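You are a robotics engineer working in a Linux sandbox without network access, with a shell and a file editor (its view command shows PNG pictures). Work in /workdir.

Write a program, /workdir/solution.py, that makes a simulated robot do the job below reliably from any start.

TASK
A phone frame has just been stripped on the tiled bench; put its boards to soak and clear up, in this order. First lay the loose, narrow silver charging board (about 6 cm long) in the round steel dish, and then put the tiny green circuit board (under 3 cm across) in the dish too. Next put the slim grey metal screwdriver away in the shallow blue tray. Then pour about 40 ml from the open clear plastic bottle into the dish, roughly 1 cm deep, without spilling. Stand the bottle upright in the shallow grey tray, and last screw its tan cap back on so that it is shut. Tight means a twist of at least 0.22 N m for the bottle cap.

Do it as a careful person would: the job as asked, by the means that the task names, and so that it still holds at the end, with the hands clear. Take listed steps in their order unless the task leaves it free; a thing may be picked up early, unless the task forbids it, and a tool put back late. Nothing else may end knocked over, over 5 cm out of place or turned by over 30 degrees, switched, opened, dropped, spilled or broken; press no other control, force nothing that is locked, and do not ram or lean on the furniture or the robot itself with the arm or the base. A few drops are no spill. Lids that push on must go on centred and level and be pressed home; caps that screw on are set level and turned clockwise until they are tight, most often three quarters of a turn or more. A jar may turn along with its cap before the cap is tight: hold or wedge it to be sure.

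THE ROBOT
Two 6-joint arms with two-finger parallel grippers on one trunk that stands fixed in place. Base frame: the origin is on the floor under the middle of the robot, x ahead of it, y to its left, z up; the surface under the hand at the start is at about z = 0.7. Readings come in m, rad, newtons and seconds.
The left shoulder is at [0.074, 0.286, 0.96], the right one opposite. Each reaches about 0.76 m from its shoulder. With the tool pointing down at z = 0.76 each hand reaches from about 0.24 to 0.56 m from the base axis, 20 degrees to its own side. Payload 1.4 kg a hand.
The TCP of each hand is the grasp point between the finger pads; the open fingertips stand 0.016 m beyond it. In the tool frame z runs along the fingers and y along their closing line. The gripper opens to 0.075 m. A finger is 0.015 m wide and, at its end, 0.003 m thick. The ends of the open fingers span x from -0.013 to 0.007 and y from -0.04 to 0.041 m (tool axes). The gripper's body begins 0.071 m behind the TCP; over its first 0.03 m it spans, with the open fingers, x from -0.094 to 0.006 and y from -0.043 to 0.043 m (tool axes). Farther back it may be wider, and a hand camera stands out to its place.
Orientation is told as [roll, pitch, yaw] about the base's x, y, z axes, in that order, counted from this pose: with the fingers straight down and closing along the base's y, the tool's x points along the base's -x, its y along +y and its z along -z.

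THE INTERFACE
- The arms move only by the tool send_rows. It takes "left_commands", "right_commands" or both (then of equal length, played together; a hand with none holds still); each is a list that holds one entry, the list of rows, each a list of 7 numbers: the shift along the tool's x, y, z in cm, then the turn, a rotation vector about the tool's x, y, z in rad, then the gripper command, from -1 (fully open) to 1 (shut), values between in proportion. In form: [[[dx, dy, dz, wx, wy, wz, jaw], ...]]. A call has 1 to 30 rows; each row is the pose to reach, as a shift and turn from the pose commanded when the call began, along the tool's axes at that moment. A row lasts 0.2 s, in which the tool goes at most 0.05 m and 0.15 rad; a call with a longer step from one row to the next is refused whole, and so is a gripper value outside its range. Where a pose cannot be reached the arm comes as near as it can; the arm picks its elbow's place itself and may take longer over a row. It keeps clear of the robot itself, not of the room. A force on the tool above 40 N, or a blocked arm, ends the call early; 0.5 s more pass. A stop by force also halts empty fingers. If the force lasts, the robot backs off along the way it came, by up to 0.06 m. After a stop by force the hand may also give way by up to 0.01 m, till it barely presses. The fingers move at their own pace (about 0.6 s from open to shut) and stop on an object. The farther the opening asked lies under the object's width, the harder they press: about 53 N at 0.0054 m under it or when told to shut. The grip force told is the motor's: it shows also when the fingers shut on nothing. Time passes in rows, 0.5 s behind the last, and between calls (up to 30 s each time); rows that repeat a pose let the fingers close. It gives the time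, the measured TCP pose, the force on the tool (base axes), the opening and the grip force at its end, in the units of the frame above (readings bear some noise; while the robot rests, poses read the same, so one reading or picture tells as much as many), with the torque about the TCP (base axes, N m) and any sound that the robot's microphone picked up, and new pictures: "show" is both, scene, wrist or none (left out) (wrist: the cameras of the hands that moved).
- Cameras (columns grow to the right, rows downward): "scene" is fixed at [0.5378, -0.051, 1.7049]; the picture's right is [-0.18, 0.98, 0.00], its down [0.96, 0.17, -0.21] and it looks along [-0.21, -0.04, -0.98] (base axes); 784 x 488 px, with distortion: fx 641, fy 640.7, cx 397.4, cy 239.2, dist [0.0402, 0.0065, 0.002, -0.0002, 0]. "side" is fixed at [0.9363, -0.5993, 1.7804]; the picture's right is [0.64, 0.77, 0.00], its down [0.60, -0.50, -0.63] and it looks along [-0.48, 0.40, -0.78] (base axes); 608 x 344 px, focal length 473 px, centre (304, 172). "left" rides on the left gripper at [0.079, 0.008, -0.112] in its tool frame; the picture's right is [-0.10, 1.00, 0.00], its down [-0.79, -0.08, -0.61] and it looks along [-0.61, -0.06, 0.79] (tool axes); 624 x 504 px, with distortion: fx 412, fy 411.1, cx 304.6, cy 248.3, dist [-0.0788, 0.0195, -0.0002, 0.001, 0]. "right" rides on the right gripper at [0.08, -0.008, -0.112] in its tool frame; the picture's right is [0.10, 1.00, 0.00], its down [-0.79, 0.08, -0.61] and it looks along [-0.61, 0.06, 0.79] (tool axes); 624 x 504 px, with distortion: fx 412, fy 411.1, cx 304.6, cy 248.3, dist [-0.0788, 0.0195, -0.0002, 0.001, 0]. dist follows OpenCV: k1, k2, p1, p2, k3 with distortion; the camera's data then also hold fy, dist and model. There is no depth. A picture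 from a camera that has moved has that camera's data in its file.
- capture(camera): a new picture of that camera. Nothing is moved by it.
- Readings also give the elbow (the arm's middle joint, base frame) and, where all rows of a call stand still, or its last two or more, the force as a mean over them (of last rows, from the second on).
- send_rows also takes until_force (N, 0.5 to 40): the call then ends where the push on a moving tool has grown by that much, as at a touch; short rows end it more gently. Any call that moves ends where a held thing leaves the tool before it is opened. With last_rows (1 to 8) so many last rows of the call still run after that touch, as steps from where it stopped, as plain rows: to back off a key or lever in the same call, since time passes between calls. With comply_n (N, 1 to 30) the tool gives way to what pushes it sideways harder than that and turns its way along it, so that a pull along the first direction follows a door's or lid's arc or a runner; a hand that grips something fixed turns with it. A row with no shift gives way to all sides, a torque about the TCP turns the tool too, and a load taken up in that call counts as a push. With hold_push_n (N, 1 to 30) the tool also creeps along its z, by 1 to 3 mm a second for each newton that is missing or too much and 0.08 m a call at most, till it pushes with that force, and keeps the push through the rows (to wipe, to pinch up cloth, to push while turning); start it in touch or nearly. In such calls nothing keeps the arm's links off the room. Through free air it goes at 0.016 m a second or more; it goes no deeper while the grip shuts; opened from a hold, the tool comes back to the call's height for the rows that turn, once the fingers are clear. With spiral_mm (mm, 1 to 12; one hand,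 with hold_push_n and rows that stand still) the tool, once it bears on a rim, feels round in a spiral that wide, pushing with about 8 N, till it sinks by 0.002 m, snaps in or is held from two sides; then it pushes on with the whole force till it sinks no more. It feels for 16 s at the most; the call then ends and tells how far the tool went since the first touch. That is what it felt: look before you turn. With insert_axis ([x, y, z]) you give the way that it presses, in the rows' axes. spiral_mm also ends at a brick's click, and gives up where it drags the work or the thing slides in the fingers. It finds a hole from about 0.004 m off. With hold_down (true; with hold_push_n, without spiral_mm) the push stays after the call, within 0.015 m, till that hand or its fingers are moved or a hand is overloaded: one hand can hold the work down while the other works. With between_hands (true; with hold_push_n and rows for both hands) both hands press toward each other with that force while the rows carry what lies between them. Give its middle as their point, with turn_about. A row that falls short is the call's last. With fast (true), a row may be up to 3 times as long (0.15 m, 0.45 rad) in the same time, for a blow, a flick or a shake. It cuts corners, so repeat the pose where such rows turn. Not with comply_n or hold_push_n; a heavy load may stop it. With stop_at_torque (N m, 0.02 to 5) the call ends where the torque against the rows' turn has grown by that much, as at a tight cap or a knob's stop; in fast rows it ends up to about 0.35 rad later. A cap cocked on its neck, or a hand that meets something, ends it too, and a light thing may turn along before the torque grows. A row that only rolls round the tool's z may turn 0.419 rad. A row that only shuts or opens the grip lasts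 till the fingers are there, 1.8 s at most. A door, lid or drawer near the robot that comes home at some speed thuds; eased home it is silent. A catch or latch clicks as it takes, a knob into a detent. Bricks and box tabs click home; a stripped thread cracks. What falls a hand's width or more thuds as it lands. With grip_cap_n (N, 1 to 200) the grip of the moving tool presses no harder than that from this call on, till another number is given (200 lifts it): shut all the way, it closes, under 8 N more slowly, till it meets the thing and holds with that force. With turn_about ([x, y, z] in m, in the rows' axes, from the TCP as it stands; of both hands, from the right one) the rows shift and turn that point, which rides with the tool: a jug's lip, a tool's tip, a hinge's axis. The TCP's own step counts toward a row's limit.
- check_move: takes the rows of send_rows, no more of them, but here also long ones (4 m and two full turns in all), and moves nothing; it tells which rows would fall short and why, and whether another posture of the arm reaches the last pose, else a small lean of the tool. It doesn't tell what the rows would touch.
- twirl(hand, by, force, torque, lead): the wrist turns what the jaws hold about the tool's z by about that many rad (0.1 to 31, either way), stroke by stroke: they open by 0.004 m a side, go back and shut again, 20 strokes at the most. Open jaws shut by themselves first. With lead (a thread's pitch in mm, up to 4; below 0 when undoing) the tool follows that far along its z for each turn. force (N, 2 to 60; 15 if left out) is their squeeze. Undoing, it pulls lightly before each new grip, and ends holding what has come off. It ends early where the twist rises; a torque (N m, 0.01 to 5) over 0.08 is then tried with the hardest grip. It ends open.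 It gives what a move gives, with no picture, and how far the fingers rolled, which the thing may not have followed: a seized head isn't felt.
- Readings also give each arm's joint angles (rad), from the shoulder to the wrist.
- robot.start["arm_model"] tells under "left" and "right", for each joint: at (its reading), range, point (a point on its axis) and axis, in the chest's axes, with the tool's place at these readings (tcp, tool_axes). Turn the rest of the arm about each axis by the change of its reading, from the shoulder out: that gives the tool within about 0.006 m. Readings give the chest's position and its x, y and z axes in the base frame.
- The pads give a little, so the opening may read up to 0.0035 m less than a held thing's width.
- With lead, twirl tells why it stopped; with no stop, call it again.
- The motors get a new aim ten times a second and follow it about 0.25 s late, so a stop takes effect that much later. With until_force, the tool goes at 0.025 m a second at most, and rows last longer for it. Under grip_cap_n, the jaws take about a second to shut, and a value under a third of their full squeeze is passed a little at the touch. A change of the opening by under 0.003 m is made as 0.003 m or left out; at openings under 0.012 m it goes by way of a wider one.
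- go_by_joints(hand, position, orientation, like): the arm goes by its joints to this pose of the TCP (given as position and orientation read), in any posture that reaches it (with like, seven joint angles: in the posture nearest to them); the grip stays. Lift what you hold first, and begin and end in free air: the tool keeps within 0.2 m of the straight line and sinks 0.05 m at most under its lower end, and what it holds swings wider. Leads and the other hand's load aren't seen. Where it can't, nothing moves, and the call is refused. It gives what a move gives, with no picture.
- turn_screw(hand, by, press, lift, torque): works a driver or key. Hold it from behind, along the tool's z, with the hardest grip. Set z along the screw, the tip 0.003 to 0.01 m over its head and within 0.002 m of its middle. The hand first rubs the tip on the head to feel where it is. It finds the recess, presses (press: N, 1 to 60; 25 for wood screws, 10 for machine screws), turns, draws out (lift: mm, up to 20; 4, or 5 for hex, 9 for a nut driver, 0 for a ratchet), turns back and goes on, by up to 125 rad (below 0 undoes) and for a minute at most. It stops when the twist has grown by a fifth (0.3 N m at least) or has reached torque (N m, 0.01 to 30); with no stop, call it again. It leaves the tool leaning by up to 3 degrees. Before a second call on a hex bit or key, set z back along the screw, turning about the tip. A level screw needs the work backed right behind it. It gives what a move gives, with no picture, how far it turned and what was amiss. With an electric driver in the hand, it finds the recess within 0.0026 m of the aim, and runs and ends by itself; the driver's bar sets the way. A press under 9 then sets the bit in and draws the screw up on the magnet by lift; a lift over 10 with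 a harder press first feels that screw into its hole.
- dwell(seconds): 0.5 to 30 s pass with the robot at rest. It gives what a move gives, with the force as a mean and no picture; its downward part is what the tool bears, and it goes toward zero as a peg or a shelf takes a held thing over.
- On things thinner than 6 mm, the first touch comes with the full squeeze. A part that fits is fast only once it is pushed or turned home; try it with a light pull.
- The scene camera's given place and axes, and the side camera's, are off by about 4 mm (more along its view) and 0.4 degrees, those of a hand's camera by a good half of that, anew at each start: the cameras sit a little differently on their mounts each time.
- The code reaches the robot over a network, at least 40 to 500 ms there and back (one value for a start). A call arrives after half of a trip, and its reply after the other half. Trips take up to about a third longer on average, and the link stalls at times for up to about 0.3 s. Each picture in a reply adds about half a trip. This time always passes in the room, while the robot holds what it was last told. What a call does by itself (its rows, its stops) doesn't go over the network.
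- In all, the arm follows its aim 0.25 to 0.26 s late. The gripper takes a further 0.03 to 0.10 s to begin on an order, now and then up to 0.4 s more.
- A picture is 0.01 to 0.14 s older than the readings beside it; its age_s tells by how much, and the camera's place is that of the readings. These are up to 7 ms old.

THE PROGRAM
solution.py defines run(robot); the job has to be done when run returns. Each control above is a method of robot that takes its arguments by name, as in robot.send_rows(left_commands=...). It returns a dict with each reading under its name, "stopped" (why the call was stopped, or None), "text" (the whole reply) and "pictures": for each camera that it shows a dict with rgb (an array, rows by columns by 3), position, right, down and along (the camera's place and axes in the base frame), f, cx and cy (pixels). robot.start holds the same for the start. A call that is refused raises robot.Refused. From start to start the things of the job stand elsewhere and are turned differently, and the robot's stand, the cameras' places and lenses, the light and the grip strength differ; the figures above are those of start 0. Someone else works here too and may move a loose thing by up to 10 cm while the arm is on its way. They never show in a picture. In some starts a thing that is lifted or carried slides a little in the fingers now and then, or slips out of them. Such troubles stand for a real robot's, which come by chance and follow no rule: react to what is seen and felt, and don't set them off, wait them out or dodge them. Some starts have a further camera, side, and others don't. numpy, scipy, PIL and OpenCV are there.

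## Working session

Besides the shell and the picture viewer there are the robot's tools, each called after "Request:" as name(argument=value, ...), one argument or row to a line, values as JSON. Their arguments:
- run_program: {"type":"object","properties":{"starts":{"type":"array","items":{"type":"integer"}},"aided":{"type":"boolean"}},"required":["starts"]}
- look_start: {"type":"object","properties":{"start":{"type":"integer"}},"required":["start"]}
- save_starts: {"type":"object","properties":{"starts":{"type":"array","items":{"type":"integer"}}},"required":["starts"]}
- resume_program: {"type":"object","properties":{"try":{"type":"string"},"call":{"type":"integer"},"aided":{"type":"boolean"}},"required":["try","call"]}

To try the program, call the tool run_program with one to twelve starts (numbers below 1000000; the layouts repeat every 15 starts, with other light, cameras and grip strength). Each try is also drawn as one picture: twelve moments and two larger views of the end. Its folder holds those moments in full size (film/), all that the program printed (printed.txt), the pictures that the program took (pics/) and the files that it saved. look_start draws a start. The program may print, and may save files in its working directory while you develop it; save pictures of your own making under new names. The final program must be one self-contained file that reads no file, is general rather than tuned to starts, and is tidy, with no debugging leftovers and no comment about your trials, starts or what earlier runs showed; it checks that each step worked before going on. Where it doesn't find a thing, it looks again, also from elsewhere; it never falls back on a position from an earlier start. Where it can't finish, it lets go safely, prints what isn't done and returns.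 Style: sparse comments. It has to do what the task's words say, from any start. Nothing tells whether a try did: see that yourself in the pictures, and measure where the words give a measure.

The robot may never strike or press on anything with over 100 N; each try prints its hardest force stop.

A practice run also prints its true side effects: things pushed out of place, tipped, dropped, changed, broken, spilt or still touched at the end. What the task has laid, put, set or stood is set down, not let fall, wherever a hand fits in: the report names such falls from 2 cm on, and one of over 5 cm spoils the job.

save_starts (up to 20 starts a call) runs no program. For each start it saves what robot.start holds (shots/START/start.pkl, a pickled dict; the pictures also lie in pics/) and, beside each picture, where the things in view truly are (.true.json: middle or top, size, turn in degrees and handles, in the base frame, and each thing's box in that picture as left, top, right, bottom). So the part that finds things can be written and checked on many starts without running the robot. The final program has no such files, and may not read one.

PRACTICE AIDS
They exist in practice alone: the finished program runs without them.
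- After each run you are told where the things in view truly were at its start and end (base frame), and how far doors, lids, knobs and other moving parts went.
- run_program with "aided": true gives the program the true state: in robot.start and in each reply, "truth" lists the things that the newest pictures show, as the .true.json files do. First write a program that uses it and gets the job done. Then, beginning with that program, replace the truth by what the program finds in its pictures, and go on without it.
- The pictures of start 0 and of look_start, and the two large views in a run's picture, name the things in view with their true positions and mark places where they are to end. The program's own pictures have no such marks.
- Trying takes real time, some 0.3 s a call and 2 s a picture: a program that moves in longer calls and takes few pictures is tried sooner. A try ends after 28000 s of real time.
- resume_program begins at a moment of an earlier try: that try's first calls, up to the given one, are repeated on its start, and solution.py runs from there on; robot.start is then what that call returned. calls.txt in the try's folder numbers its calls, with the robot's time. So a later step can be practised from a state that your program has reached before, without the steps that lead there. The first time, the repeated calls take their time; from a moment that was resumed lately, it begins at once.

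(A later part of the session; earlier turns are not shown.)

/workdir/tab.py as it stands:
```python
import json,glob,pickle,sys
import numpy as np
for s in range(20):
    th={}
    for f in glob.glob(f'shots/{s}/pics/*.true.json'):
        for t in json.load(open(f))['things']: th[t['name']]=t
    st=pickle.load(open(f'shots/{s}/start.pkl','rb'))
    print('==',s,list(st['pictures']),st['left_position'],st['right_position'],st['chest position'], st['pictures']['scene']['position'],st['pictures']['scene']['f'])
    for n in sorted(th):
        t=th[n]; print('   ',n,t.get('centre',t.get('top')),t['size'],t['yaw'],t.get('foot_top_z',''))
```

```bash
cd /workdir; sed -i "s/t\['size'\],t\['yaw'\]/t.get('size',t),t.get('yaw')/; s/for n in sorted(th):/for n in sorted(th):\n        if n in ('board tray','scrap tray','dish'): continue/" tab.py; python3 tab.py
```

```text
== 0 ['scene', 'right', 'left', 'side'] [0.2709, 0.0393, 0.9683] [0.2902, -0.1634, 0.9945] [-0.0, -0.0, 0.9601] [ 0.5378 -0.051   1.7049] 641.0
    alcohol bottle [0.611, -0.286, 0.778] [0.071, 0.071, 0.156] 104.0 [0.7, 0.856]
    blue board tray [0.505, 0.061, 0.712] [0.19, 0.13, 0.024] 6.0 [0.7, 0.724]
    bottle cap [0.39, -0.06, 0.711] [0.033, 0.033, 0.022] -90.0 [0.7, 0.722]
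    charging board [0.334, 0.073, 0.702] [0.016, 0.062, 0.004] 14.0 [0.7, 0.704]
    grey precision screwdriver [0.443, 0.214, 0.704] [0.099, 0.008, 0.009] 33.0 [0.7, 0.709]
    grey scrap tray [0.363, -0.298, 0.712] [0.19, 0.13, 0.024] -175.0 [0.7, 0.724]
    small circuit board [0.327, 0.174, 0.701] [0.028, 0.024, 0.001] -60.0 [0.7, 0.701]
    steel alcohol dish [0.529, -0.134, 0.716] [0.088, 0.086, 0.032] 172.0 [0.7, 0.732]
== 1 ['scene', 'right', 'left', 'side'] [0.3144, 0.1081, 0.968] [0.3049, -0.1328, 0.9962] [-0.0001, -0.0001, 0.9599] [ 0.065  -0.0284  2.0164] 659.1
    alcohol bottle [0.565, -0.203, 0.778] [0.071, 0.071, 0.156] 98.0 [0.7, 0.856]
    blue board tray [0.47, 0.19, 0.712] [0.19, 0.13, 0.024] -90.0 [0.7, 0.724]
    bottle cap [0.29, -0.01, 0.711] [0.033, 0.033, 0.022] -90.0 [0.7, 0.722]
    charging board [0.343, 0.184, 0.702] [0.016, 0.062, 0.004] 65.0 [0.7, 0.704]
    empty red can [0.516, 0.404, 0.768] [0.054, 0.054, 0.136] -132.0 [0.7, 0.836]
    foil tape strip [0.534, -0.012, 0.702] [0.018, 0.024, 0.0] -90.0 [0.702, 0.702]
    foil tape tail [0.57, -0.012, 0.702] {'name': 'foil tape tail', 'centre': [0.57, -0.012, 0.702], 'moves': 'turns', 'axis': [0.0, -1.0, 0.0], 'pivot': [0.562, -0.012, 0.702], 'now': 0.2, 'shut_open': [0.0, 100.0], 'box': [239, 278, 256, 288]} None 
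    grey precision screwdriver [0.245, 0.183, 0.704] [0.099, 0.008, 0.009] -8.0 [0.7, 0.709]
    grey scrap tray [0.374, -0.211, 0.712] [0.19, 0.13, 0.024] 143.0 [0.7, 0.724]
    small circuit board [0.289, 0.127, 0.701] [0.028, 0.024, 0.001] 68.0 [0.7, 0.701]
    steel alcohol dish [0.42, 0.032, 0.716] [0.088, 0.086, 0.032] -11.0 [0.7, 0.732]
    stripped phone frame [0.55, -0.05, 0.703] [0.15, 0.072, 0.006] -90.0 [0.7, 0.705]
== 2 ['scene', 'right', 'left', 'side'] [0.3093, 0.1282, 0.9692] [0.3052, -0.132, 0.9967] [-0.0002, -0.0001, 0.9599] [ 0.1315 -0.212   2.0234] 659.1
    alcohol bottle [0.586, -0.181, 0.778] [0.071, 0.071, 0.156] 163.0 [0.7, 0.856]
    blue board tray [0.52, 0.19, 0.712] [0.19, 0.13, 0.024] -90.0 [0.7, 0.724]
    bottle cap [0.34, -0.01, 0.711] [0.033, 0.033, 0.022] -90.0 [0.7, 0.722]
    charging board [0.277, 0.058, 0.702] [0.016, 0.062, 0.004] -78.0 [0.7, 0.704]
    empty red can [0.566, 0.404, 0.768] [0.054, 0.054, 0.136] -132.0 [0.7, 0.836]
    foil tape strip [0.584, -0.012, 0.702] [0.018, 0.024, 0.0] -90.0 [0.702, 0.702]
    foil tape tail [0.62, -0.012, 0.702] {'name': 'foil tape tail', 'centre': [0.62, -0.012, 0.702], 'moves': 'turns', 'axis': [0.0, -1.0, 0.0], 'pivot': [0.612, -0.012, 0.702], 'now': 0.2, 'shut_open': [0.0, 100.0]} None 
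    grey precision screwdriver [0.35, 0.237, 0.704] [0.099, 0.008, 0.009] -20.0 [0.7, 0.709]
    grey scrap tray [0.407, -0.229, 0.712] [0.19, 0.13, 0.024] -73.0 [0.7, 0.724]
    small circuit board [0.31, 0.193, 0.701] [0.028, 0.024, 0.001] 140.0 [0.7, 0.701]
    steel alcohol dish [0.441, -0.006, 0.716] [0.088, 0.086, 0.032] 129.0 [0.7, 0.732]
    stripped phone frame [0.6, -0.05, 0.703] [0.15, 0.072, 0.006] -90.0 [0.7, 0.705]
== 3 ['scene', 'right', 'left', 'side'] [0.3134, 0.1165, 0.9678] [0.3039, -0.1339, 1.0113] [-0.0, 0.0, 0.96] [ 0.586  -0.1785  1.71  ] 429.2
    alcohol bottle [0.591, -0.24, 0.778] [0.071, 0.071, 0.156] 148.0 [0.7, 0.856]
    blue board tray [0.52, 0.19, 0.712] [0.19, 0.13, 0.024] -90.0 [0.7, 0.724]
    bottle cap [0.34, -0.01, 0.711] [0.033, 0.033, 0.022] -90.0 [0.7, 0.722]
    charging board [0.374, 0.064, 0.702] [0.016, 0.062, 0.004] -70.0 [0.7, 0.704]
    empty red can [0.566, 0.404, 0.768] [0.054, 0.054, 0.136] -132.0 [0.7, 0.836]
    foil tape strip [0.584, -0.012, 0.702] [0.018, 0.024, 0.0] -90.0 [0.702, 0.702]
    foil tape tail [0.62, -0.012, 0.702] {'name': 'foil tape tail', 'centre': [0.62, -0.012, 0.702], 'moves': 'turns', 'axis': [0.0, -1.0, 0.0], 'pivot': [0.612, -0.012, 0.702], 'now': 0.2, 'shut_open': [0.0, 100.0], 'box': [216, 299, 232, 309]} None 
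    grey precision screwdriver [0.275, 0.33, 0.704] [0.099, 0.008, 0.009] -80.0 [0.7, 0.709]
    grey scrap tray [0.34, -0.18, 0.712] [0.19, 0.13, 0.024] 108.0 [0.7, 0.724]
    small circuit board [0.272, 0.097, 0.701] [0.028, 0.024, 0.001] 152.0 [0.7, 0.701]
    steel alcohol dish [0.479, 0.01, 0.716] [0.088, 0.086, 0.032] -144.0 [0.7, 0.732]
    stripped phone frame [0.6, -0.05, 0.703] [0.15, 0.072, 0.006] -90.0 [0.7, 0.705]
== 4 ['scene', 'right', 'left', 'side'] [0.2974, 0.153, 1.0009] [0.2662, -0.0613, 0.9907] [0.0001, -0.0, 0.9599] [ 0.6918 -0.2221  1.9894] 659.1
    alcohol bottle [0.587, -0.184, 0.778] [0.071, 0.071, 0.156] 6.0 [0.7, 0.856]
    blue board tray [0.52, 0.29, 0.712] [0.19, 0.13, 0.024] -90.0 [0.7, 0.724]
    bottle cap [0.34, 0.09, 0.711] [0.033, 0.033, 0.022] -90.0 [0.7, 0.722]
    charging board [0.351, 0.145, 0.702] [0.016, 0.062, 0.004] 121.0 [0.7, 0.704]
    foil tape strip [0.584, 0.088, 0.702] [0.018, 0.024, 0.0] -90.0 [0.702, 0.702]
    foil tape tail [0.62, 0.088, 0.702] {'name': 'foil tape tail', 'centre': [0.62, 0.088, 0.702], 'moves': 'turns', 'axis': [0.0, -1.0, 0.0], 'pivot': [0.612, 0.088, 0.702], 'now': 0.2, 'shut_open': [0.0, 100.0], 'box': [303, 286, 318, 294]} None 
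    grey precision screwdriver [0.38, 0.282, 0.704] [0.099, 0.008, 0.009] 151.0 [0.7, 0.709]
    grey scrap tray [0.382, -0.128, 0.712] [0.19, 0.13, 0.024] 18.0 [0.7, 0.724]
    small circuit board [0.324, 0.197, 0.701] [0.028, 0.024, 0.001] 99.0 [0.7, 0.701]
    steel alcohol dish [0.449, 0.091, 0.716] [0.088, 0.086, 0.032] 64.0 [0.7, 0.732]
    stripped phone frame [0.6, 0.05, 0.703] [0.15, 0.072, 0.006] -90.0 [0.7, 0.705]
== 5 ['scene', 'right', 'left', 'side'] [0.3187, 0.1041, 0.9678] [0.3192, -0.2301, 0.9943] [-0.0001, 0.0001, 0.9601] [ 0.6494 -0.1658  1.7426] 391.2
    alcohol bottle [0.628, -0.363, 0.778] [0.071, 0.071, 0.156] 97.0 [0.7, 0.856]
    blue board tray [0.52, 0.19, 0.712] [0.19, 0.13, 0.024] -90.0 [0.7, 0.724]
    bottle cap [0.34, -0.01, 0.711] [0.033, 0.033, 0.022] -90.0 [0.7, 0.722]
    charging board [0.41, 0.084, 0.702] [0.016, 0.062, 0.004] -163.0 [0.7, 0.704]
    empty red can [0.566, 0.404, 0.768] [0.054, 0.054, 0.136] -132.0 [0.7, 0.836]
    foil tape strip [0.584, -0.012, 0.702] [0.018, 0.024, 0.0] -90.0 [0.702, 0.702]
    foil tape tail [0.62, -0.012, 0.702] {'name': 'foil tape tail', 'centre': [0.62, -0.012, 0.702], 'moves': 'turns', 'axis': [0.0, -1.0, 0.0], 'pivot': [0.612, -0.012, 0.702], 'now': 0.2, 'shut_open': [0.0, 100.0], 'box': [232, 318, 248, 328]} None 
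    grey precision screwdriver [0.362, 0.28, 0.704] [0.099, 0.008, 0.009] -155.0 [0.7, 0.709]
    grey scrap tray [0.355, -0.263, 0.712] [0.19, 0.13, 0.024] 58.0 [0.7, 0.724]
    small circuit board [0.259, 0.103, 0.701] [0.028, 0.024, 0.001] 40.0 [0.7, 0.701]
    steel alcohol dish [0.435, -0.01, 0.716] [0.088, 0.086, 0.032] 87.0 [0.7, 0.732]
    stripped phone frame [0.6, -0.05, 0.703] [0.15, 0.072, 0.006] -90.0 [0.7, 0.705]
== 6 ['scene', 'right', 'left', 'side'] [0.3062, 0.1305, 0.968] [0.3133, -0.1172, 0.9677] [-0.0001, -0.0001, 0.9599] [ 0.6104 -0.1284  1.7692] 393.8
    alcohol bottle [0.67, -0.278, 0.778] [0.071, 0.071, 0.156] -24.0 [0.7, 0.856]
    blue board tray [0.57, 0.24, 0.712] [0.19, 0.13, 0.024] -90.0 [0.7, 0.724]
    bottle cap [0.39, 0.04, 0.711] [0.033, 0.033, 0.022] -90.0 [0.7, 0.722]
    charging board [0.335, 0.094, 0.702] [0.016, 0.062, 0.004] 16.0 [0.7, 0.704]
    foil tape strip [0.634, 0.038, 0.702] [0.018, 0.024, 0.0] -90.0 [0.702, 0.702]
    foil tape tail [0.654, 0.038, 0.702] {'name': 'foil tape tail', 'centre': [0.654, 0.038, 0.702], 'moves': 'turns', 'axis': [0.0, -1.0, 0.0], 'pivot': [0.646, 0.038, 0.702], 'now': -0.2, 'shut_open': [0.0, 100.0], 'box': [261, 330, 276, 339]} None 
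    grey precision screwdriver [0.342, 0.378, 0.704] [0.099, 0.008, 0.009] 119.0 [0.7, 0.709]
    grey scrap tray [0.429, -0.212, 0.712] [0.19, 0.13, 0.024] -58.0 [0.7, 0.724]
    small circuit board [0.369, 0.185, 0.701] [0.028, 0.024, 0.001] 161.0 [0.7, 0.701]
    steel alcohol dish [0.518, -0.009, 0.716] [0.088, 0.086, 0.032] -79.0 [0.7, 0.732]
    stripped phone frame [0.65, 0.0, 0.703] [0.15, 0.072, 0.006] -90.0 [0.7, 0.705]
== 7 ['scene', 'right', 'left', 'side'] [0.3024, 0.1386, 0.9675] [0.3104, -0.1244, 1.0052] [-0.0, 0.0, 0.96] [0.4969 0.1608 2.0253] 659.1
    alcohol bottle [0.534, -0.159, 0.778] [0.071, 0.071, 0.156] -119.0 [0.7, 0.856]
    blue board tray [0.47, 0.24, 0.712] [0.19, 0.13, 0.024] -90.0 [0.7, 0.724]
    bottle cap [0.29, 0.04, 0.711] [0.033, 0.033, 0.022] -90.0 [0.7, 0.722]
    charging board [0.254, 0.147, 0.702] [0.016, 0.062, 0.004] 23.0 [0.7, 0.704]
    empty red can [0.516, 0.454, 0.768] [0.054, 0.054, 0.136] -132.0 [0.7, 0.836]
    foil tape strip [0.534, 0.038, 0.702] [0.018, 0.024, 0.0] -90.0 [0.702, 0.702]
    foil tape tail [0.57, 0.038, 0.702] {'name': 'foil tape tail', 'centre': [0.57, 0.038, 0.702], 'moves': 'turns', 'axis': [0.0, -1.0, 0.0], 'pivot': [0.562, 0.038, 0.702], 'now': 0.2, 'shut_open': [0.0, 100.0], 'box': [240, 280, 257, 290]} None 
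    grey precision screwdriver [0.227, 0.285, 0.704] [0.099, 0.008, 0.009] -103.0 [0.7, 0.709]
    grey scrap tray [0.256, -0.158, 0.712] [0.19, 0.13, 0.024] 76.0 [0.7, 0.724]
    small circuit board [0.376, 0.206, 0.701] [0.028, 0.024, 0.001] -143.0 [0.7, 0.701]
    steel alcohol dish [0.436, -0.008, 0.716] [0.088, 0.086, 0.032] 161.0 [0.7, 0.732]
    stripped phone frame [0.55, 0.0, 0.703] [0.15, 0.072, 0.006] -90.0 [0.7, 0.705]
== 8 ['scene', 'right', 'left', 'side'] [0.2957, 0.1545, 1.0269] [0.2579, -0.0853, 0.989] [0.0002, 0.0, 0.96] [0.3246 0.3679 2.0777] 659.1
    alcohol bottle [0.604, -0.235, 0.778] [0.071, 0.071, 0.156] 60.0 [0.7, 0.856]
    blue board tray [0.52, 0.24, 0.712] [0.19, 0.13, 0.024] -90.0 [0.7, 0.724]
    bottle cap [0.34, 0.04, 0.711] [0.033, 0.033, 0.022] -90.0 [0.7, 0.722]
    charging board [0.252, 0.194, 0.702] [0.016, 0.062, 0.004] 3.0 [0.7, 0.704]
    foil tape strip [0.584, 0.038, 0.702] [0.018, 0.024, 0.0] -90.0 [0.702, 0.702]
    grey precision screwdriver [0.388, 0.196, 0.704] [0.099, 0.008, 0.009] 140.0 [0.7, 0.709]
    grey scrap tray [0.352, -0.109, 0.712] [0.19, 0.13, 0.024] -23.0 [0.7, 0.724]
    small circuit board [0.325, 0.334, 0.701] [0.028, 0.024, 0.001] 169.0 [0.7, 0.701]
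    steel alcohol dish [0.49, 0.074, 0.716] [0.088, 0.086, 0.032] 12.0 [0.7, 0.732]
== 9 ['scene', 'right', 'left', 'side'] [0.3125, 0.1219, 1.0011] [0.297, -0.1506, 0.9672] [-0.0001, 0.0, 0.96] [ 0.6288 -0.0681  1.701 ] 590.9
    alcohol bottle [0.537, -0.345, 0.778] [0.071, 0.071, 0.156] -128.0 [0.7, 0.856]
    blue board tray [0.52, 0.19, 0.712] [0.19, 0.13, 0.024] -90.0 [0.7, 0.724]
    bottle cap [0.34, -0.01, 0.711] [0.033, 0.033, 0.022] -90.0 [0.7, 0.722]
    charging board [0.343, 0.098, 0.702] [0.016, 0.062, 0.004] -170.0 [0.7, 0.704]
    empty red can [0.566, 0.404, 0.768] [0.054, 0.054, 0.136] -132.0 [0.7, 0.836]
    foil tape strip [0.584, -0.012, 0.702] [0.018, 0.024, 0.0] -90.0 [0.702, 0.702]
    foil tape tail [0.62, -0.012, 0.702] {'name': 'foil tape tail', 'centre': [0.62, -0.012, 0.702], 'moves': 'turns', 'axis': [0.0, -1.0, 0.0], 'pivot': [0.612, -0.012, 0.702], 'now': 0.2, 'shut_open': [0.0, 100.0], 'box': [217, 285, 233, 294]} None 
    grey precision screwdriver [0.409, 0.135, 0.704] [0.099, 0.008, 0.009] 124.0 [0.7, 0.709]
    grey scrap tray [0.379, -0.233, 0.712] [0.19, 0.13, 0.024] -109.0 [0.7, 0.724]
    small circuit board [0.331, 0.276, 0.701] [0.028, 0.024, 0.001] -65.0 [0.7, 0.701]
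    steel alcohol dish [0.452, -0.013, 0.716] [0.088, 0.086, 0.032] -92.0 [0.7, 0.732]
    stripped phone frame [0.6, -0.05, 0.703] [0.15, 0.072, 0.006] -90.0 [0.7, 0.705]
== 10 ['scene', 'right', 'left', 'side'] [0.3413, 0.197, 0.967] [0.2662, -0.061, 0.9674] [0.0001, -0.0002, 0.9599] [0.5041 0.2614 2.1197] 659.1
    alcohol bottle [0.66, -0.189, 0.778] [0.071, 0.071, 0.156] 103.0 [0.7, 0.856]
    blue board tray [0.52, 0.29, 0.712] [0.19, 0.13, 0.024] -90.0 [0.7, 0.724]
    bottle cap [0.34, 0.09, 0.711] [0.033, 0.033, 0.022] -90.0 [0.7, 0.722]
    charging board [0.264, 0.091, 0.702] [0.016, 0.062, 0.004] 109.0 [0.7, 0.704]
    empty red can [0.566, 0.504, 0.768] [0.054, 0.054, 0.136] -132.0 [0.7, 0.836]
    foil tape strip [0.584, 0.088, 0.702] [0.018, 0.024, 0.0] -90.0 [0.702, 0.702]
    foil tape tail [0.62, 0.088, 0.702] {'name': 'foil tape tail', 'centre': [0.62, 0.088, 0.702], 'moves': 'turns', 'axis': [0.0, -1.0, 0.0], 'pivot': [0.612, 0.088, 0.702], 'now': 0.2, 'shut_open': [0.0, 100.0], 'box': [236, 282, 252, 293]} None 
    grey precision screwdriver [0.402, 0.366, 0.704] [0.099, 0.008, 0.009] -115.0 [0.7, 0.709]
    grey scrap tray [0.382, -0.047, 0.712] [0.19, 0.13, 0.024] -176.0 [0.7, 0.724]
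    small circuit board [0.295, 0.279, 0.701] [0.028, 0.024, 0.001] 133.0 [0.7, 0.701]
    steel alcohol dish [0.487, 0.097, 0.716] [0.088, 0.086, 0.032] 70.0 [0.7, 0.732]
    stripped phone frame [0.6, 0.05, 0.703] [0.15, 0.072, 0.006] -90.0 [0.7, 0.705]
== 11 ['scene', 'right', 'left', 'side'] [0.3157, 0.1075, 0.9687] [0.3009, -0.1422, 1.0231] [-0.0003, 0.0001, 0.9601] [ 0.648  -0.0976  2.0664] 659.1
    alcohol bottle [0.641, -0.271, 0.778] [0.071, 0.071, 0.156] 92.0 [0.7, 0.856]
    blue board tray [0.62, 0.19, 0.712] [0.19, 0.13, 0.024] -90.0 [0.7, 0.724]
    bottle cap [0.44, -0.01, 0.711] [0.033, 0.033, 0.022] -90.0 [0.7, 0.722]
    charging board [0.376, -0.003, 0.702] [0.016, 0.062, 0.004] 118.0 [0.7, 0.704]
    grey precision screwdriver [0.497, 0.293, 0.704] [0.099, 0.008, 0.009] 108.0 [0.7, 0.709]
    grey scrap tray [0.444, -0.303, 0.712] [0.19, 0.13, 0.024] -81.0 [0.7, 0.724]
    small circuit board [0.529, 0.183, 0.701] [0.028, 0.024, 0.001] -92.0 [0.7, 0.701]
    steel alcohol dish [0.529, -0.006, 0.716] [0.088, 0.086, 0.032] -31.0 [0.7, 0.732]
== 12 ['scene', 'right', 'left', 'side'] [0.3182, 0.1067, 0.9676] [0.2951, -0.1549, 1.006] [0.0001, -0.0001, 0.9598] [ 0.041  -0.2149  1.7168] 659.1
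    alcohol bottle [0.495, -0.281, 0.778] [0.071, 0.071, 0.156] -156.0 [0.7, 0.856]
    blue board tray [0.47, 0.19, 0.712] [0.19, 0.13, 0.024] -90.0 [0.7, 0.724]
    bottle cap [0.29, -0.01, 0.711] [0.033, 0.033, 0.022] -90.0 [0.7, 0.722]
    charging board [0.257, 0.194, 0.702] [0.016, 0.062, 0.004] -132.0 [0.7, 0.704]
    empty red can [0.516, 0.404, 0.768] [0.054, 0.054, 0.136] -132.0 [0.7, 0.836]
    foil tape strip [0.534, -0.012, 0.702] [0.018, 0.024, 0.0] -90.0 [0.702, 0.702]
    foil tape tail [0.57, -0.012, 0.702] {'name': 'foil tape tail', 'centre': [0.57, -0.012, 0.702], 'moves': 'turns', 'axis': [0.0, -1.0, 0.0], 'pivot': [0.562, -0.012, 0.702], 'now': 0.2, 'shut_open': [0.0, 100.0], 'box': [202, 291, 219, 302]} None 
    grey precision screwdriver [0.339, 0.331, 0.704] [0.099, 0.008, 0.009] -127.0 [0.7, 0.709]
    grey scrap tray [0.305, -0.16, 0.712] [0.19, 0.13, 0.024] -10.0 [0.7, 0.724]
    small circuit board [0.213, 0.139, 0.701] [0.028, 0.024, 0.001] -82.0 [0.7, 0.701]
    steel alcohol dish [0.395, 0.003, 0.716] [0.088, 0.086, 0.032] 136.0 [0.7, 0.732]
    stripped phone frame [0.55, -0.05, 0.703] [0.15, 0.072, 0.006] -90.0 [0.7, 0.705]
== 13 ['scene', 'right', 'left', 'side'] [0.2832, 0.4334, 1.001] [0.2903, -0.1642, 1.0315] [0.0001, -0.0002, 0.9601] [0.4589 0.1543 1.7872] 507.7
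    alcohol bottle [0.633, -0.307, 0.778] [0.071, 0.071, 0.156] 133.0 [0.7, 0.856]
    bottle cap [0.39, -0.06, 0.711] [0.033, 0.033, 0.022] -90.0 [0.7, 0.722]
    charging board [0.422, 0.05, 0.702] [0.016, 0.062, 0.004] -97.0 [0.7, 0.704]
    empty red can [0.616, 0.354, 0.768] [0.054, 0.054, 0.136] -132.0 [0.7, 0.836]
    grey precision screwdriver [0.403, 0.3, 0.704] [0.099, 0.008, 0.009] -116.0 [0.7, 0.709]
    grey scrap tray [0.432, -0.292, 0.712] [0.19, 0.13, 0.024] 148.0 [0.7, 0.724]
    small circuit board [0.346, 0.096, 0.701] [0.028, 0.024, 0.001] -121.0 [0.7, 0.701]
    steel alcohol dish [0.504, -0.06, 0.716] [0.088, 0.086, 0.032] -126.0 [0.7, 0.732]
== 14 ['scene', 'right', 'left', 'side'] [0.3088, 0.1288, 0.9679] [0.3095, -0.1237, 0.9678] [0.0002, -0.0002, 0.9598] [ 0.7605 -0.0059  2.0409] 659.1
    alcohol bottle [0.69, -0.175, 0.778] [0.071, 0.071, 0.156] 75.0 [0.7, 0.856]
    blue board tray [0.52, 0.24, 0.712] [0.19, 0.13, 0.024] -90.0 [0.7, 0.724]
    bottle cap [0.34, 0.04, 0.711] [0.033, 0.033, 0.022] -90.0 [0.7, 0.722]
    charging board [0.371, 0.168, 0.702] [0.016, 0.062, 0.004] -150.0 [0.7, 0.704]
    foil tape strip [0.584, 0.038, 0.702] [0.018, 0.024, 0.0] -90.0 [0.702, 0.702]
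    foil tape tail [0.62, 0.038, 0.702] {'name': 'foil tape tail', 'centre': [0.62, 0.038, 0.702], 'moves': 'turns', 'axis': [0.0, -1.0, 0.0], 'pivot': [0.612, 0.038, 0.702], 'now': 0.2, 'shut_open': [0.0, 100.0], 'box': [250, 305, 266, 315]} None 
    grey precision screwdriver [0.296, 0.19, 0.704] [0.099, 0.008, 0.009] 115.0 [0.7, 0.709]
    grey scrap tray [0.329, -0.25, 0.712] [0.19, 0.13, 0.024] 92.0 [0.7, 0.724]
    small circuit board [0.458, 0.103, 0.701] [0.028, 0.024, 0.001] 138.0 [0.7, 0.701]
    steel alcohol dish [0.475, 0.025, 0.716] [0.088, 0.086, 0.032] 95.0 [0.7, 0.732]
    stripped phone frame [0.6, 0.0, 0.703] [0.15, 0.072, 0.006] -90.0 [0.7, 0.705]
== 15 ['scene', 'right', 'left', 'side'] [0.2673, 0.0607, 0.9678] [0.3576, -0.2719, 0.9678] [0.0002, 0.0001, 0.9599] [0.4558 0.0804 1.7059] 533.8
    alcohol bottle [0.611, -0.286, 0.778] [0.071, 0.071, 0.156] 104.0 [0.7, 0.856]
    blue board tray [0.505, 0.061, 0.712] [0.19, 0.13, 0.024] 6.0 [0.7, 0.724]
    bottle cap [0.39, -0.06, 0.711] [0.033, 0.033, 0.022] -90.0 [0.7, 0.722]
    charging board [0.334, 0.073, 0.702] [0.016, 0.062, 0.004] 14.0 [0.7, 0.704]
    foil tape strip [0.634, -0.062, 0.702] [0.018, 0.024, 0.0] -90.0 [0.702, 0.702]
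    grey precision screwdriver [0.443, 0.214, 0.704] [0.099, 0.008, 0.009] 33.0 [0.7, 0.709]
    grey scrap tray [0.363, -0.298, 0.712] [0.19, 0.13, 0.024] -175.0 [0.7, 0.724]
    small circuit board [0.327, 0.174, 0.701] [0.028, 0.024, 0.001] -60.0 [0.7, 0.701]
    steel alcohol dish [0.529, -0.134, 0.716] [0.088, 0.086, 0.032] 172.0 [0.7, 0.732]
    stripped phone frame [0.65, -0.1, 0.703] [0.15, 0.072, 0.006] -90.0 [0.7, 0.705]
== 16 ['scene', 'right', 'left', 'side'] [0.2927, 0.1587, 1.026] [0.301, -0.1409, 0.9676] [0.0001, -0.0002, 0.9597] [ 0.3881 -0.083   1.6895] 436.3
    alcohol bottle [0.565, -0.203, 0.778] [0.071, 0.071, 0.156] 98.0 [0.7, 0.856]
    blue board tray [0.47, 0.19, 0.712] [0.19, 0.13, 0.024] -90.0 [0.7, 0.724]
    bottle cap [0.29, -0.01, 0.711] [0.033, 0.033, 0.022] -90.0 [0.7, 0.722]
    charging board [0.343, 0.184, 0.702] [0.016, 0.062, 0.004] 65.0 [0.7, 0.704]
    empty red can [0.516, 0.404, 0.768] [0.054, 0.054, 0.136] -132.0 [0.7, 0.836]
    foil tape strip [0.534, -0.012, 0.702] [0.018, 0.024, 0.0] -90.0 [0.702, 0.702]
    foil tape tail [0.57, -0.012, 0.702] {'name': 'foil tape tail', 'centre': [0.57, -0.012, 0.702], 'moves': 'turns', 'axis': [0.0, -1.0, 0.0], 'pivot': [0.562, -0.012, 0.702], 'now': 0.2, 'shut_open': [0.0, 100.0], 'box': [216, 265, 231, 274]} None 
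    grey precision screwdriver [0.245, 0.183, 0.704] [0.099, 0.008, 0.009] -8.0 [0.7, 0.709]
    grey scrap tray [0.374, -0.211, 0.712] [0.19, 0.13, 0.024] 143.0 [0.7, 0.724]
    small circuit board [0.289, 0.127, 0.701] [0.028, 0.024, 0.001] 68.0 [0.7, 0.701]
    steel alcohol dish [0.42, 0.032, 0.716] [0.088, 0.086, 0.032] -11.0 [0.7, 0.732]
    stripped phone frame [0.55, -0.05, 0.703] [0.15, 0.072, 0.006] -90.0 [0.7, 0.705]
== 17 ['scene', 'right', 'left', 'side'] [0.3193, 0.1008, 0.9699] [0.3478, -0.1844, 0.9676] [-0.0, 0.0001, 0.9599] [ 0.0713 -0.0421  1.6643] 659.1
    alcohol bottle [0.586, -0.181, 0.778] [0.071, 0.071, 0.156] 163.0 [0.7, 0.856]
    blue board tray [0.52, 0.19, 0.712] [0.19, 0.13, 0.024] -90.0 [0.7, 0.724]
    bottle cap [0.34, -0.01, 0.711] [0.033, 0.033, 0.022] -90.0 [0.7, 0.722]
    charging board [0.277, 0.058, 0.702] [0.016, 0.062, 0.004] -78.0 [0.7, 0.704]
    empty red can [0.566, 0.404, 0.768] [0.054, 0.054, 0.136] -132.0 [0.7, 0.836]
    foil tape strip [0.584, -0.012, 0.702] [0.018, 0.024, 0.0] -90.0 [0.702, 0.702]
    foil tape tail [0.62, -0.012, 0.702] {'name': 'foil tape tail', 'centre': [0.62, -0.012, 0.702], 'moves': 'turns', 'axis': [0.0, -1.0, 0.0], 'pivot': [0.612, -0.012, 0.702], 'now': 0.2, 'shut_open': [0.0, 100.0], 'box': [215, 327, 228, 336]} None 
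    grey precision screwdriver [0.35, 0.237, 0.704] [0.099, 0.008, 0.009] -20.0 [0.7, 0.709]
    grey scrap tray [0.407, -0.229, 0.712] [0.19, 0.13, 0.024] -73.0 [0.7, 0.724]
    small circuit board [0.31, 0.193, 0.701] [0.028, 0.024, 0.001] 140.0 [0.7, 0.701]
    steel alcohol dish [0.441, -0.006, 0.716] [0.088, 0.086, 0.032] 129.0 [0.7, 0.732]
    stripped phone frame [0.6, -0.05, 0.703] [0.15, 0.072, 0.006] -90.0 [0.7, 0.705]
== 18 ['scene', 'right', 'left', 'side'] [0.3148, 0.1078, 0.9892] [0.3115, -0.1287, 0.971] [-0.0, 0.0001, 0.96] [ 0.5891 -0.1727  1.7106] 428.1
    alcohol bottle [0.591, -0.24, 0.778] [0.071, 0.071, 0.156] 148.0 [0.7, 0.856]
    blue board tray [0.52, 0.19, 0.712] [0.19, 0.13, 0.024] -90.0 [0.7, 0.724]
    bottle cap [0.34, -0.01, 0.711] [0.033, 0.033, 0.022] -90.0 [0.7, 0.722]
    charging board [0.374, 0.064, 0.702] [0.016, 0.062, 0.004] -70.0 [0.7, 0.704]
    empty red can [0.566, 0.404, 0.768] [0.054, 0.054, 0.136] -132.0 [0.7, 0.836]
    foil tape strip [0.584, -0.012, 0.702] [0.018, 0.024, 0.0] -90.0 [0.702, 0.702]
    foil tape tail [0.62, -0.012, 0.702] {'name': 'foil tape tail', 'centre': [0.62, -0.012, 0.702], 'moves': 'turns', 'axis': [0.0, -1.0, 0.0], 'pivot': [0.612, -0.012, 0.702], 'now': 0.2, 'shut_open': [0.0, 100.0], 'box': [226, 287, 241, 297]} None 
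    grey precision screwdriver [0.275, 0.33, 0.704] [0.099, 0.008, 0.009] -80.0 [0.7, 0.709]
    grey scrap tray [0.34, -0.18, 0.712] [0.19, 0.13, 0.024] 108.0 [0.7, 0.724]
    small circuit board [0.272, 0.097, 0.701] [0.028, 0.024, 0.001] 152.0 [0.7, 0.701]
    steel alcohol dish [0.479, 0.01, 0.716] [0.088, 0.086, 0.032] -144.0 [0.7, 0.732]
    stripped phone frame [0.6, -0.05, 0.703] [0.15, 0.072, 0.006] -90.0 [0.7, 0.705]
== 19 ['scene', 'right', 'left', 'side'] [0.3357, 0.2087, 0.9671] [0.2669, -0.061, 1.0056] [-0.0002, -0.0, 0.9599] [ 0.5164 -0.0982  1.6933] 419.8
    alcohol bottle [0.587, -0.184, 0.778] [0.071, 0.071, 0.156] 6.0 [0.7, 0.856]
    blue board tray [0.52, 0.29, 0.712] [0.19, 0.13, 0.024] -90.0 [0.7, 0.724]
    bottle cap [0.34, 0.09, 0.711] [0.033, 0.033, 0.022] -90.0 [0.7, 0.722]
    charging board [0.351, 0.145, 0.702] [0.016, 0.062, 0.004] 121.0 [0.7, 0.704]
    empty red can [0.566, 0.504, 0.768] [0.054, 0.054, 0.136] -132.0 [0.7, 0.836]
    foil tape strip [0.584, 0.088, 0.702] [0.018, 0.024, 0.0] -90.0 [0.702, 0.702]
    foil tape tail [0.62, 0.088, 0.702] {'name': 'foil tape tail', 'centre': [0.62, 0.088, 0.702], 'moves': 'turns', 'axis': [0.0, -1.0, 0.0], 'pivot': [0.612, 0.088, 0.702], 'now': 0.2, 'shut_open': [0.0, 100.0], 'box': [248, 283, 265, 293]} None 
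    grey precision screwdriver [0.38, 0.282, 0.704] [0.099, 0.008, 0.009] 151.0 [0.7, 0.709]
    grey scrap tray [0.382, -0.128, 0.712] [0.19, 0.13, 0.024] 18.0 [0.7, 0.724]
    small circuit board [0.324, 0.197, 0.701] [0.028, 0.024, 0.001] 99.0 [0.7, 0.701]
    steel alcohol dish [0.449, 0.091, 0.716] [0.088, 0.086, 0.032] 64.0 [0.7, 0.732]
    stripped phone frame [0.6, 0.05, 0.703] [0.15, 0.072, 0.006] -90.0 [0.7, 0.705]
```

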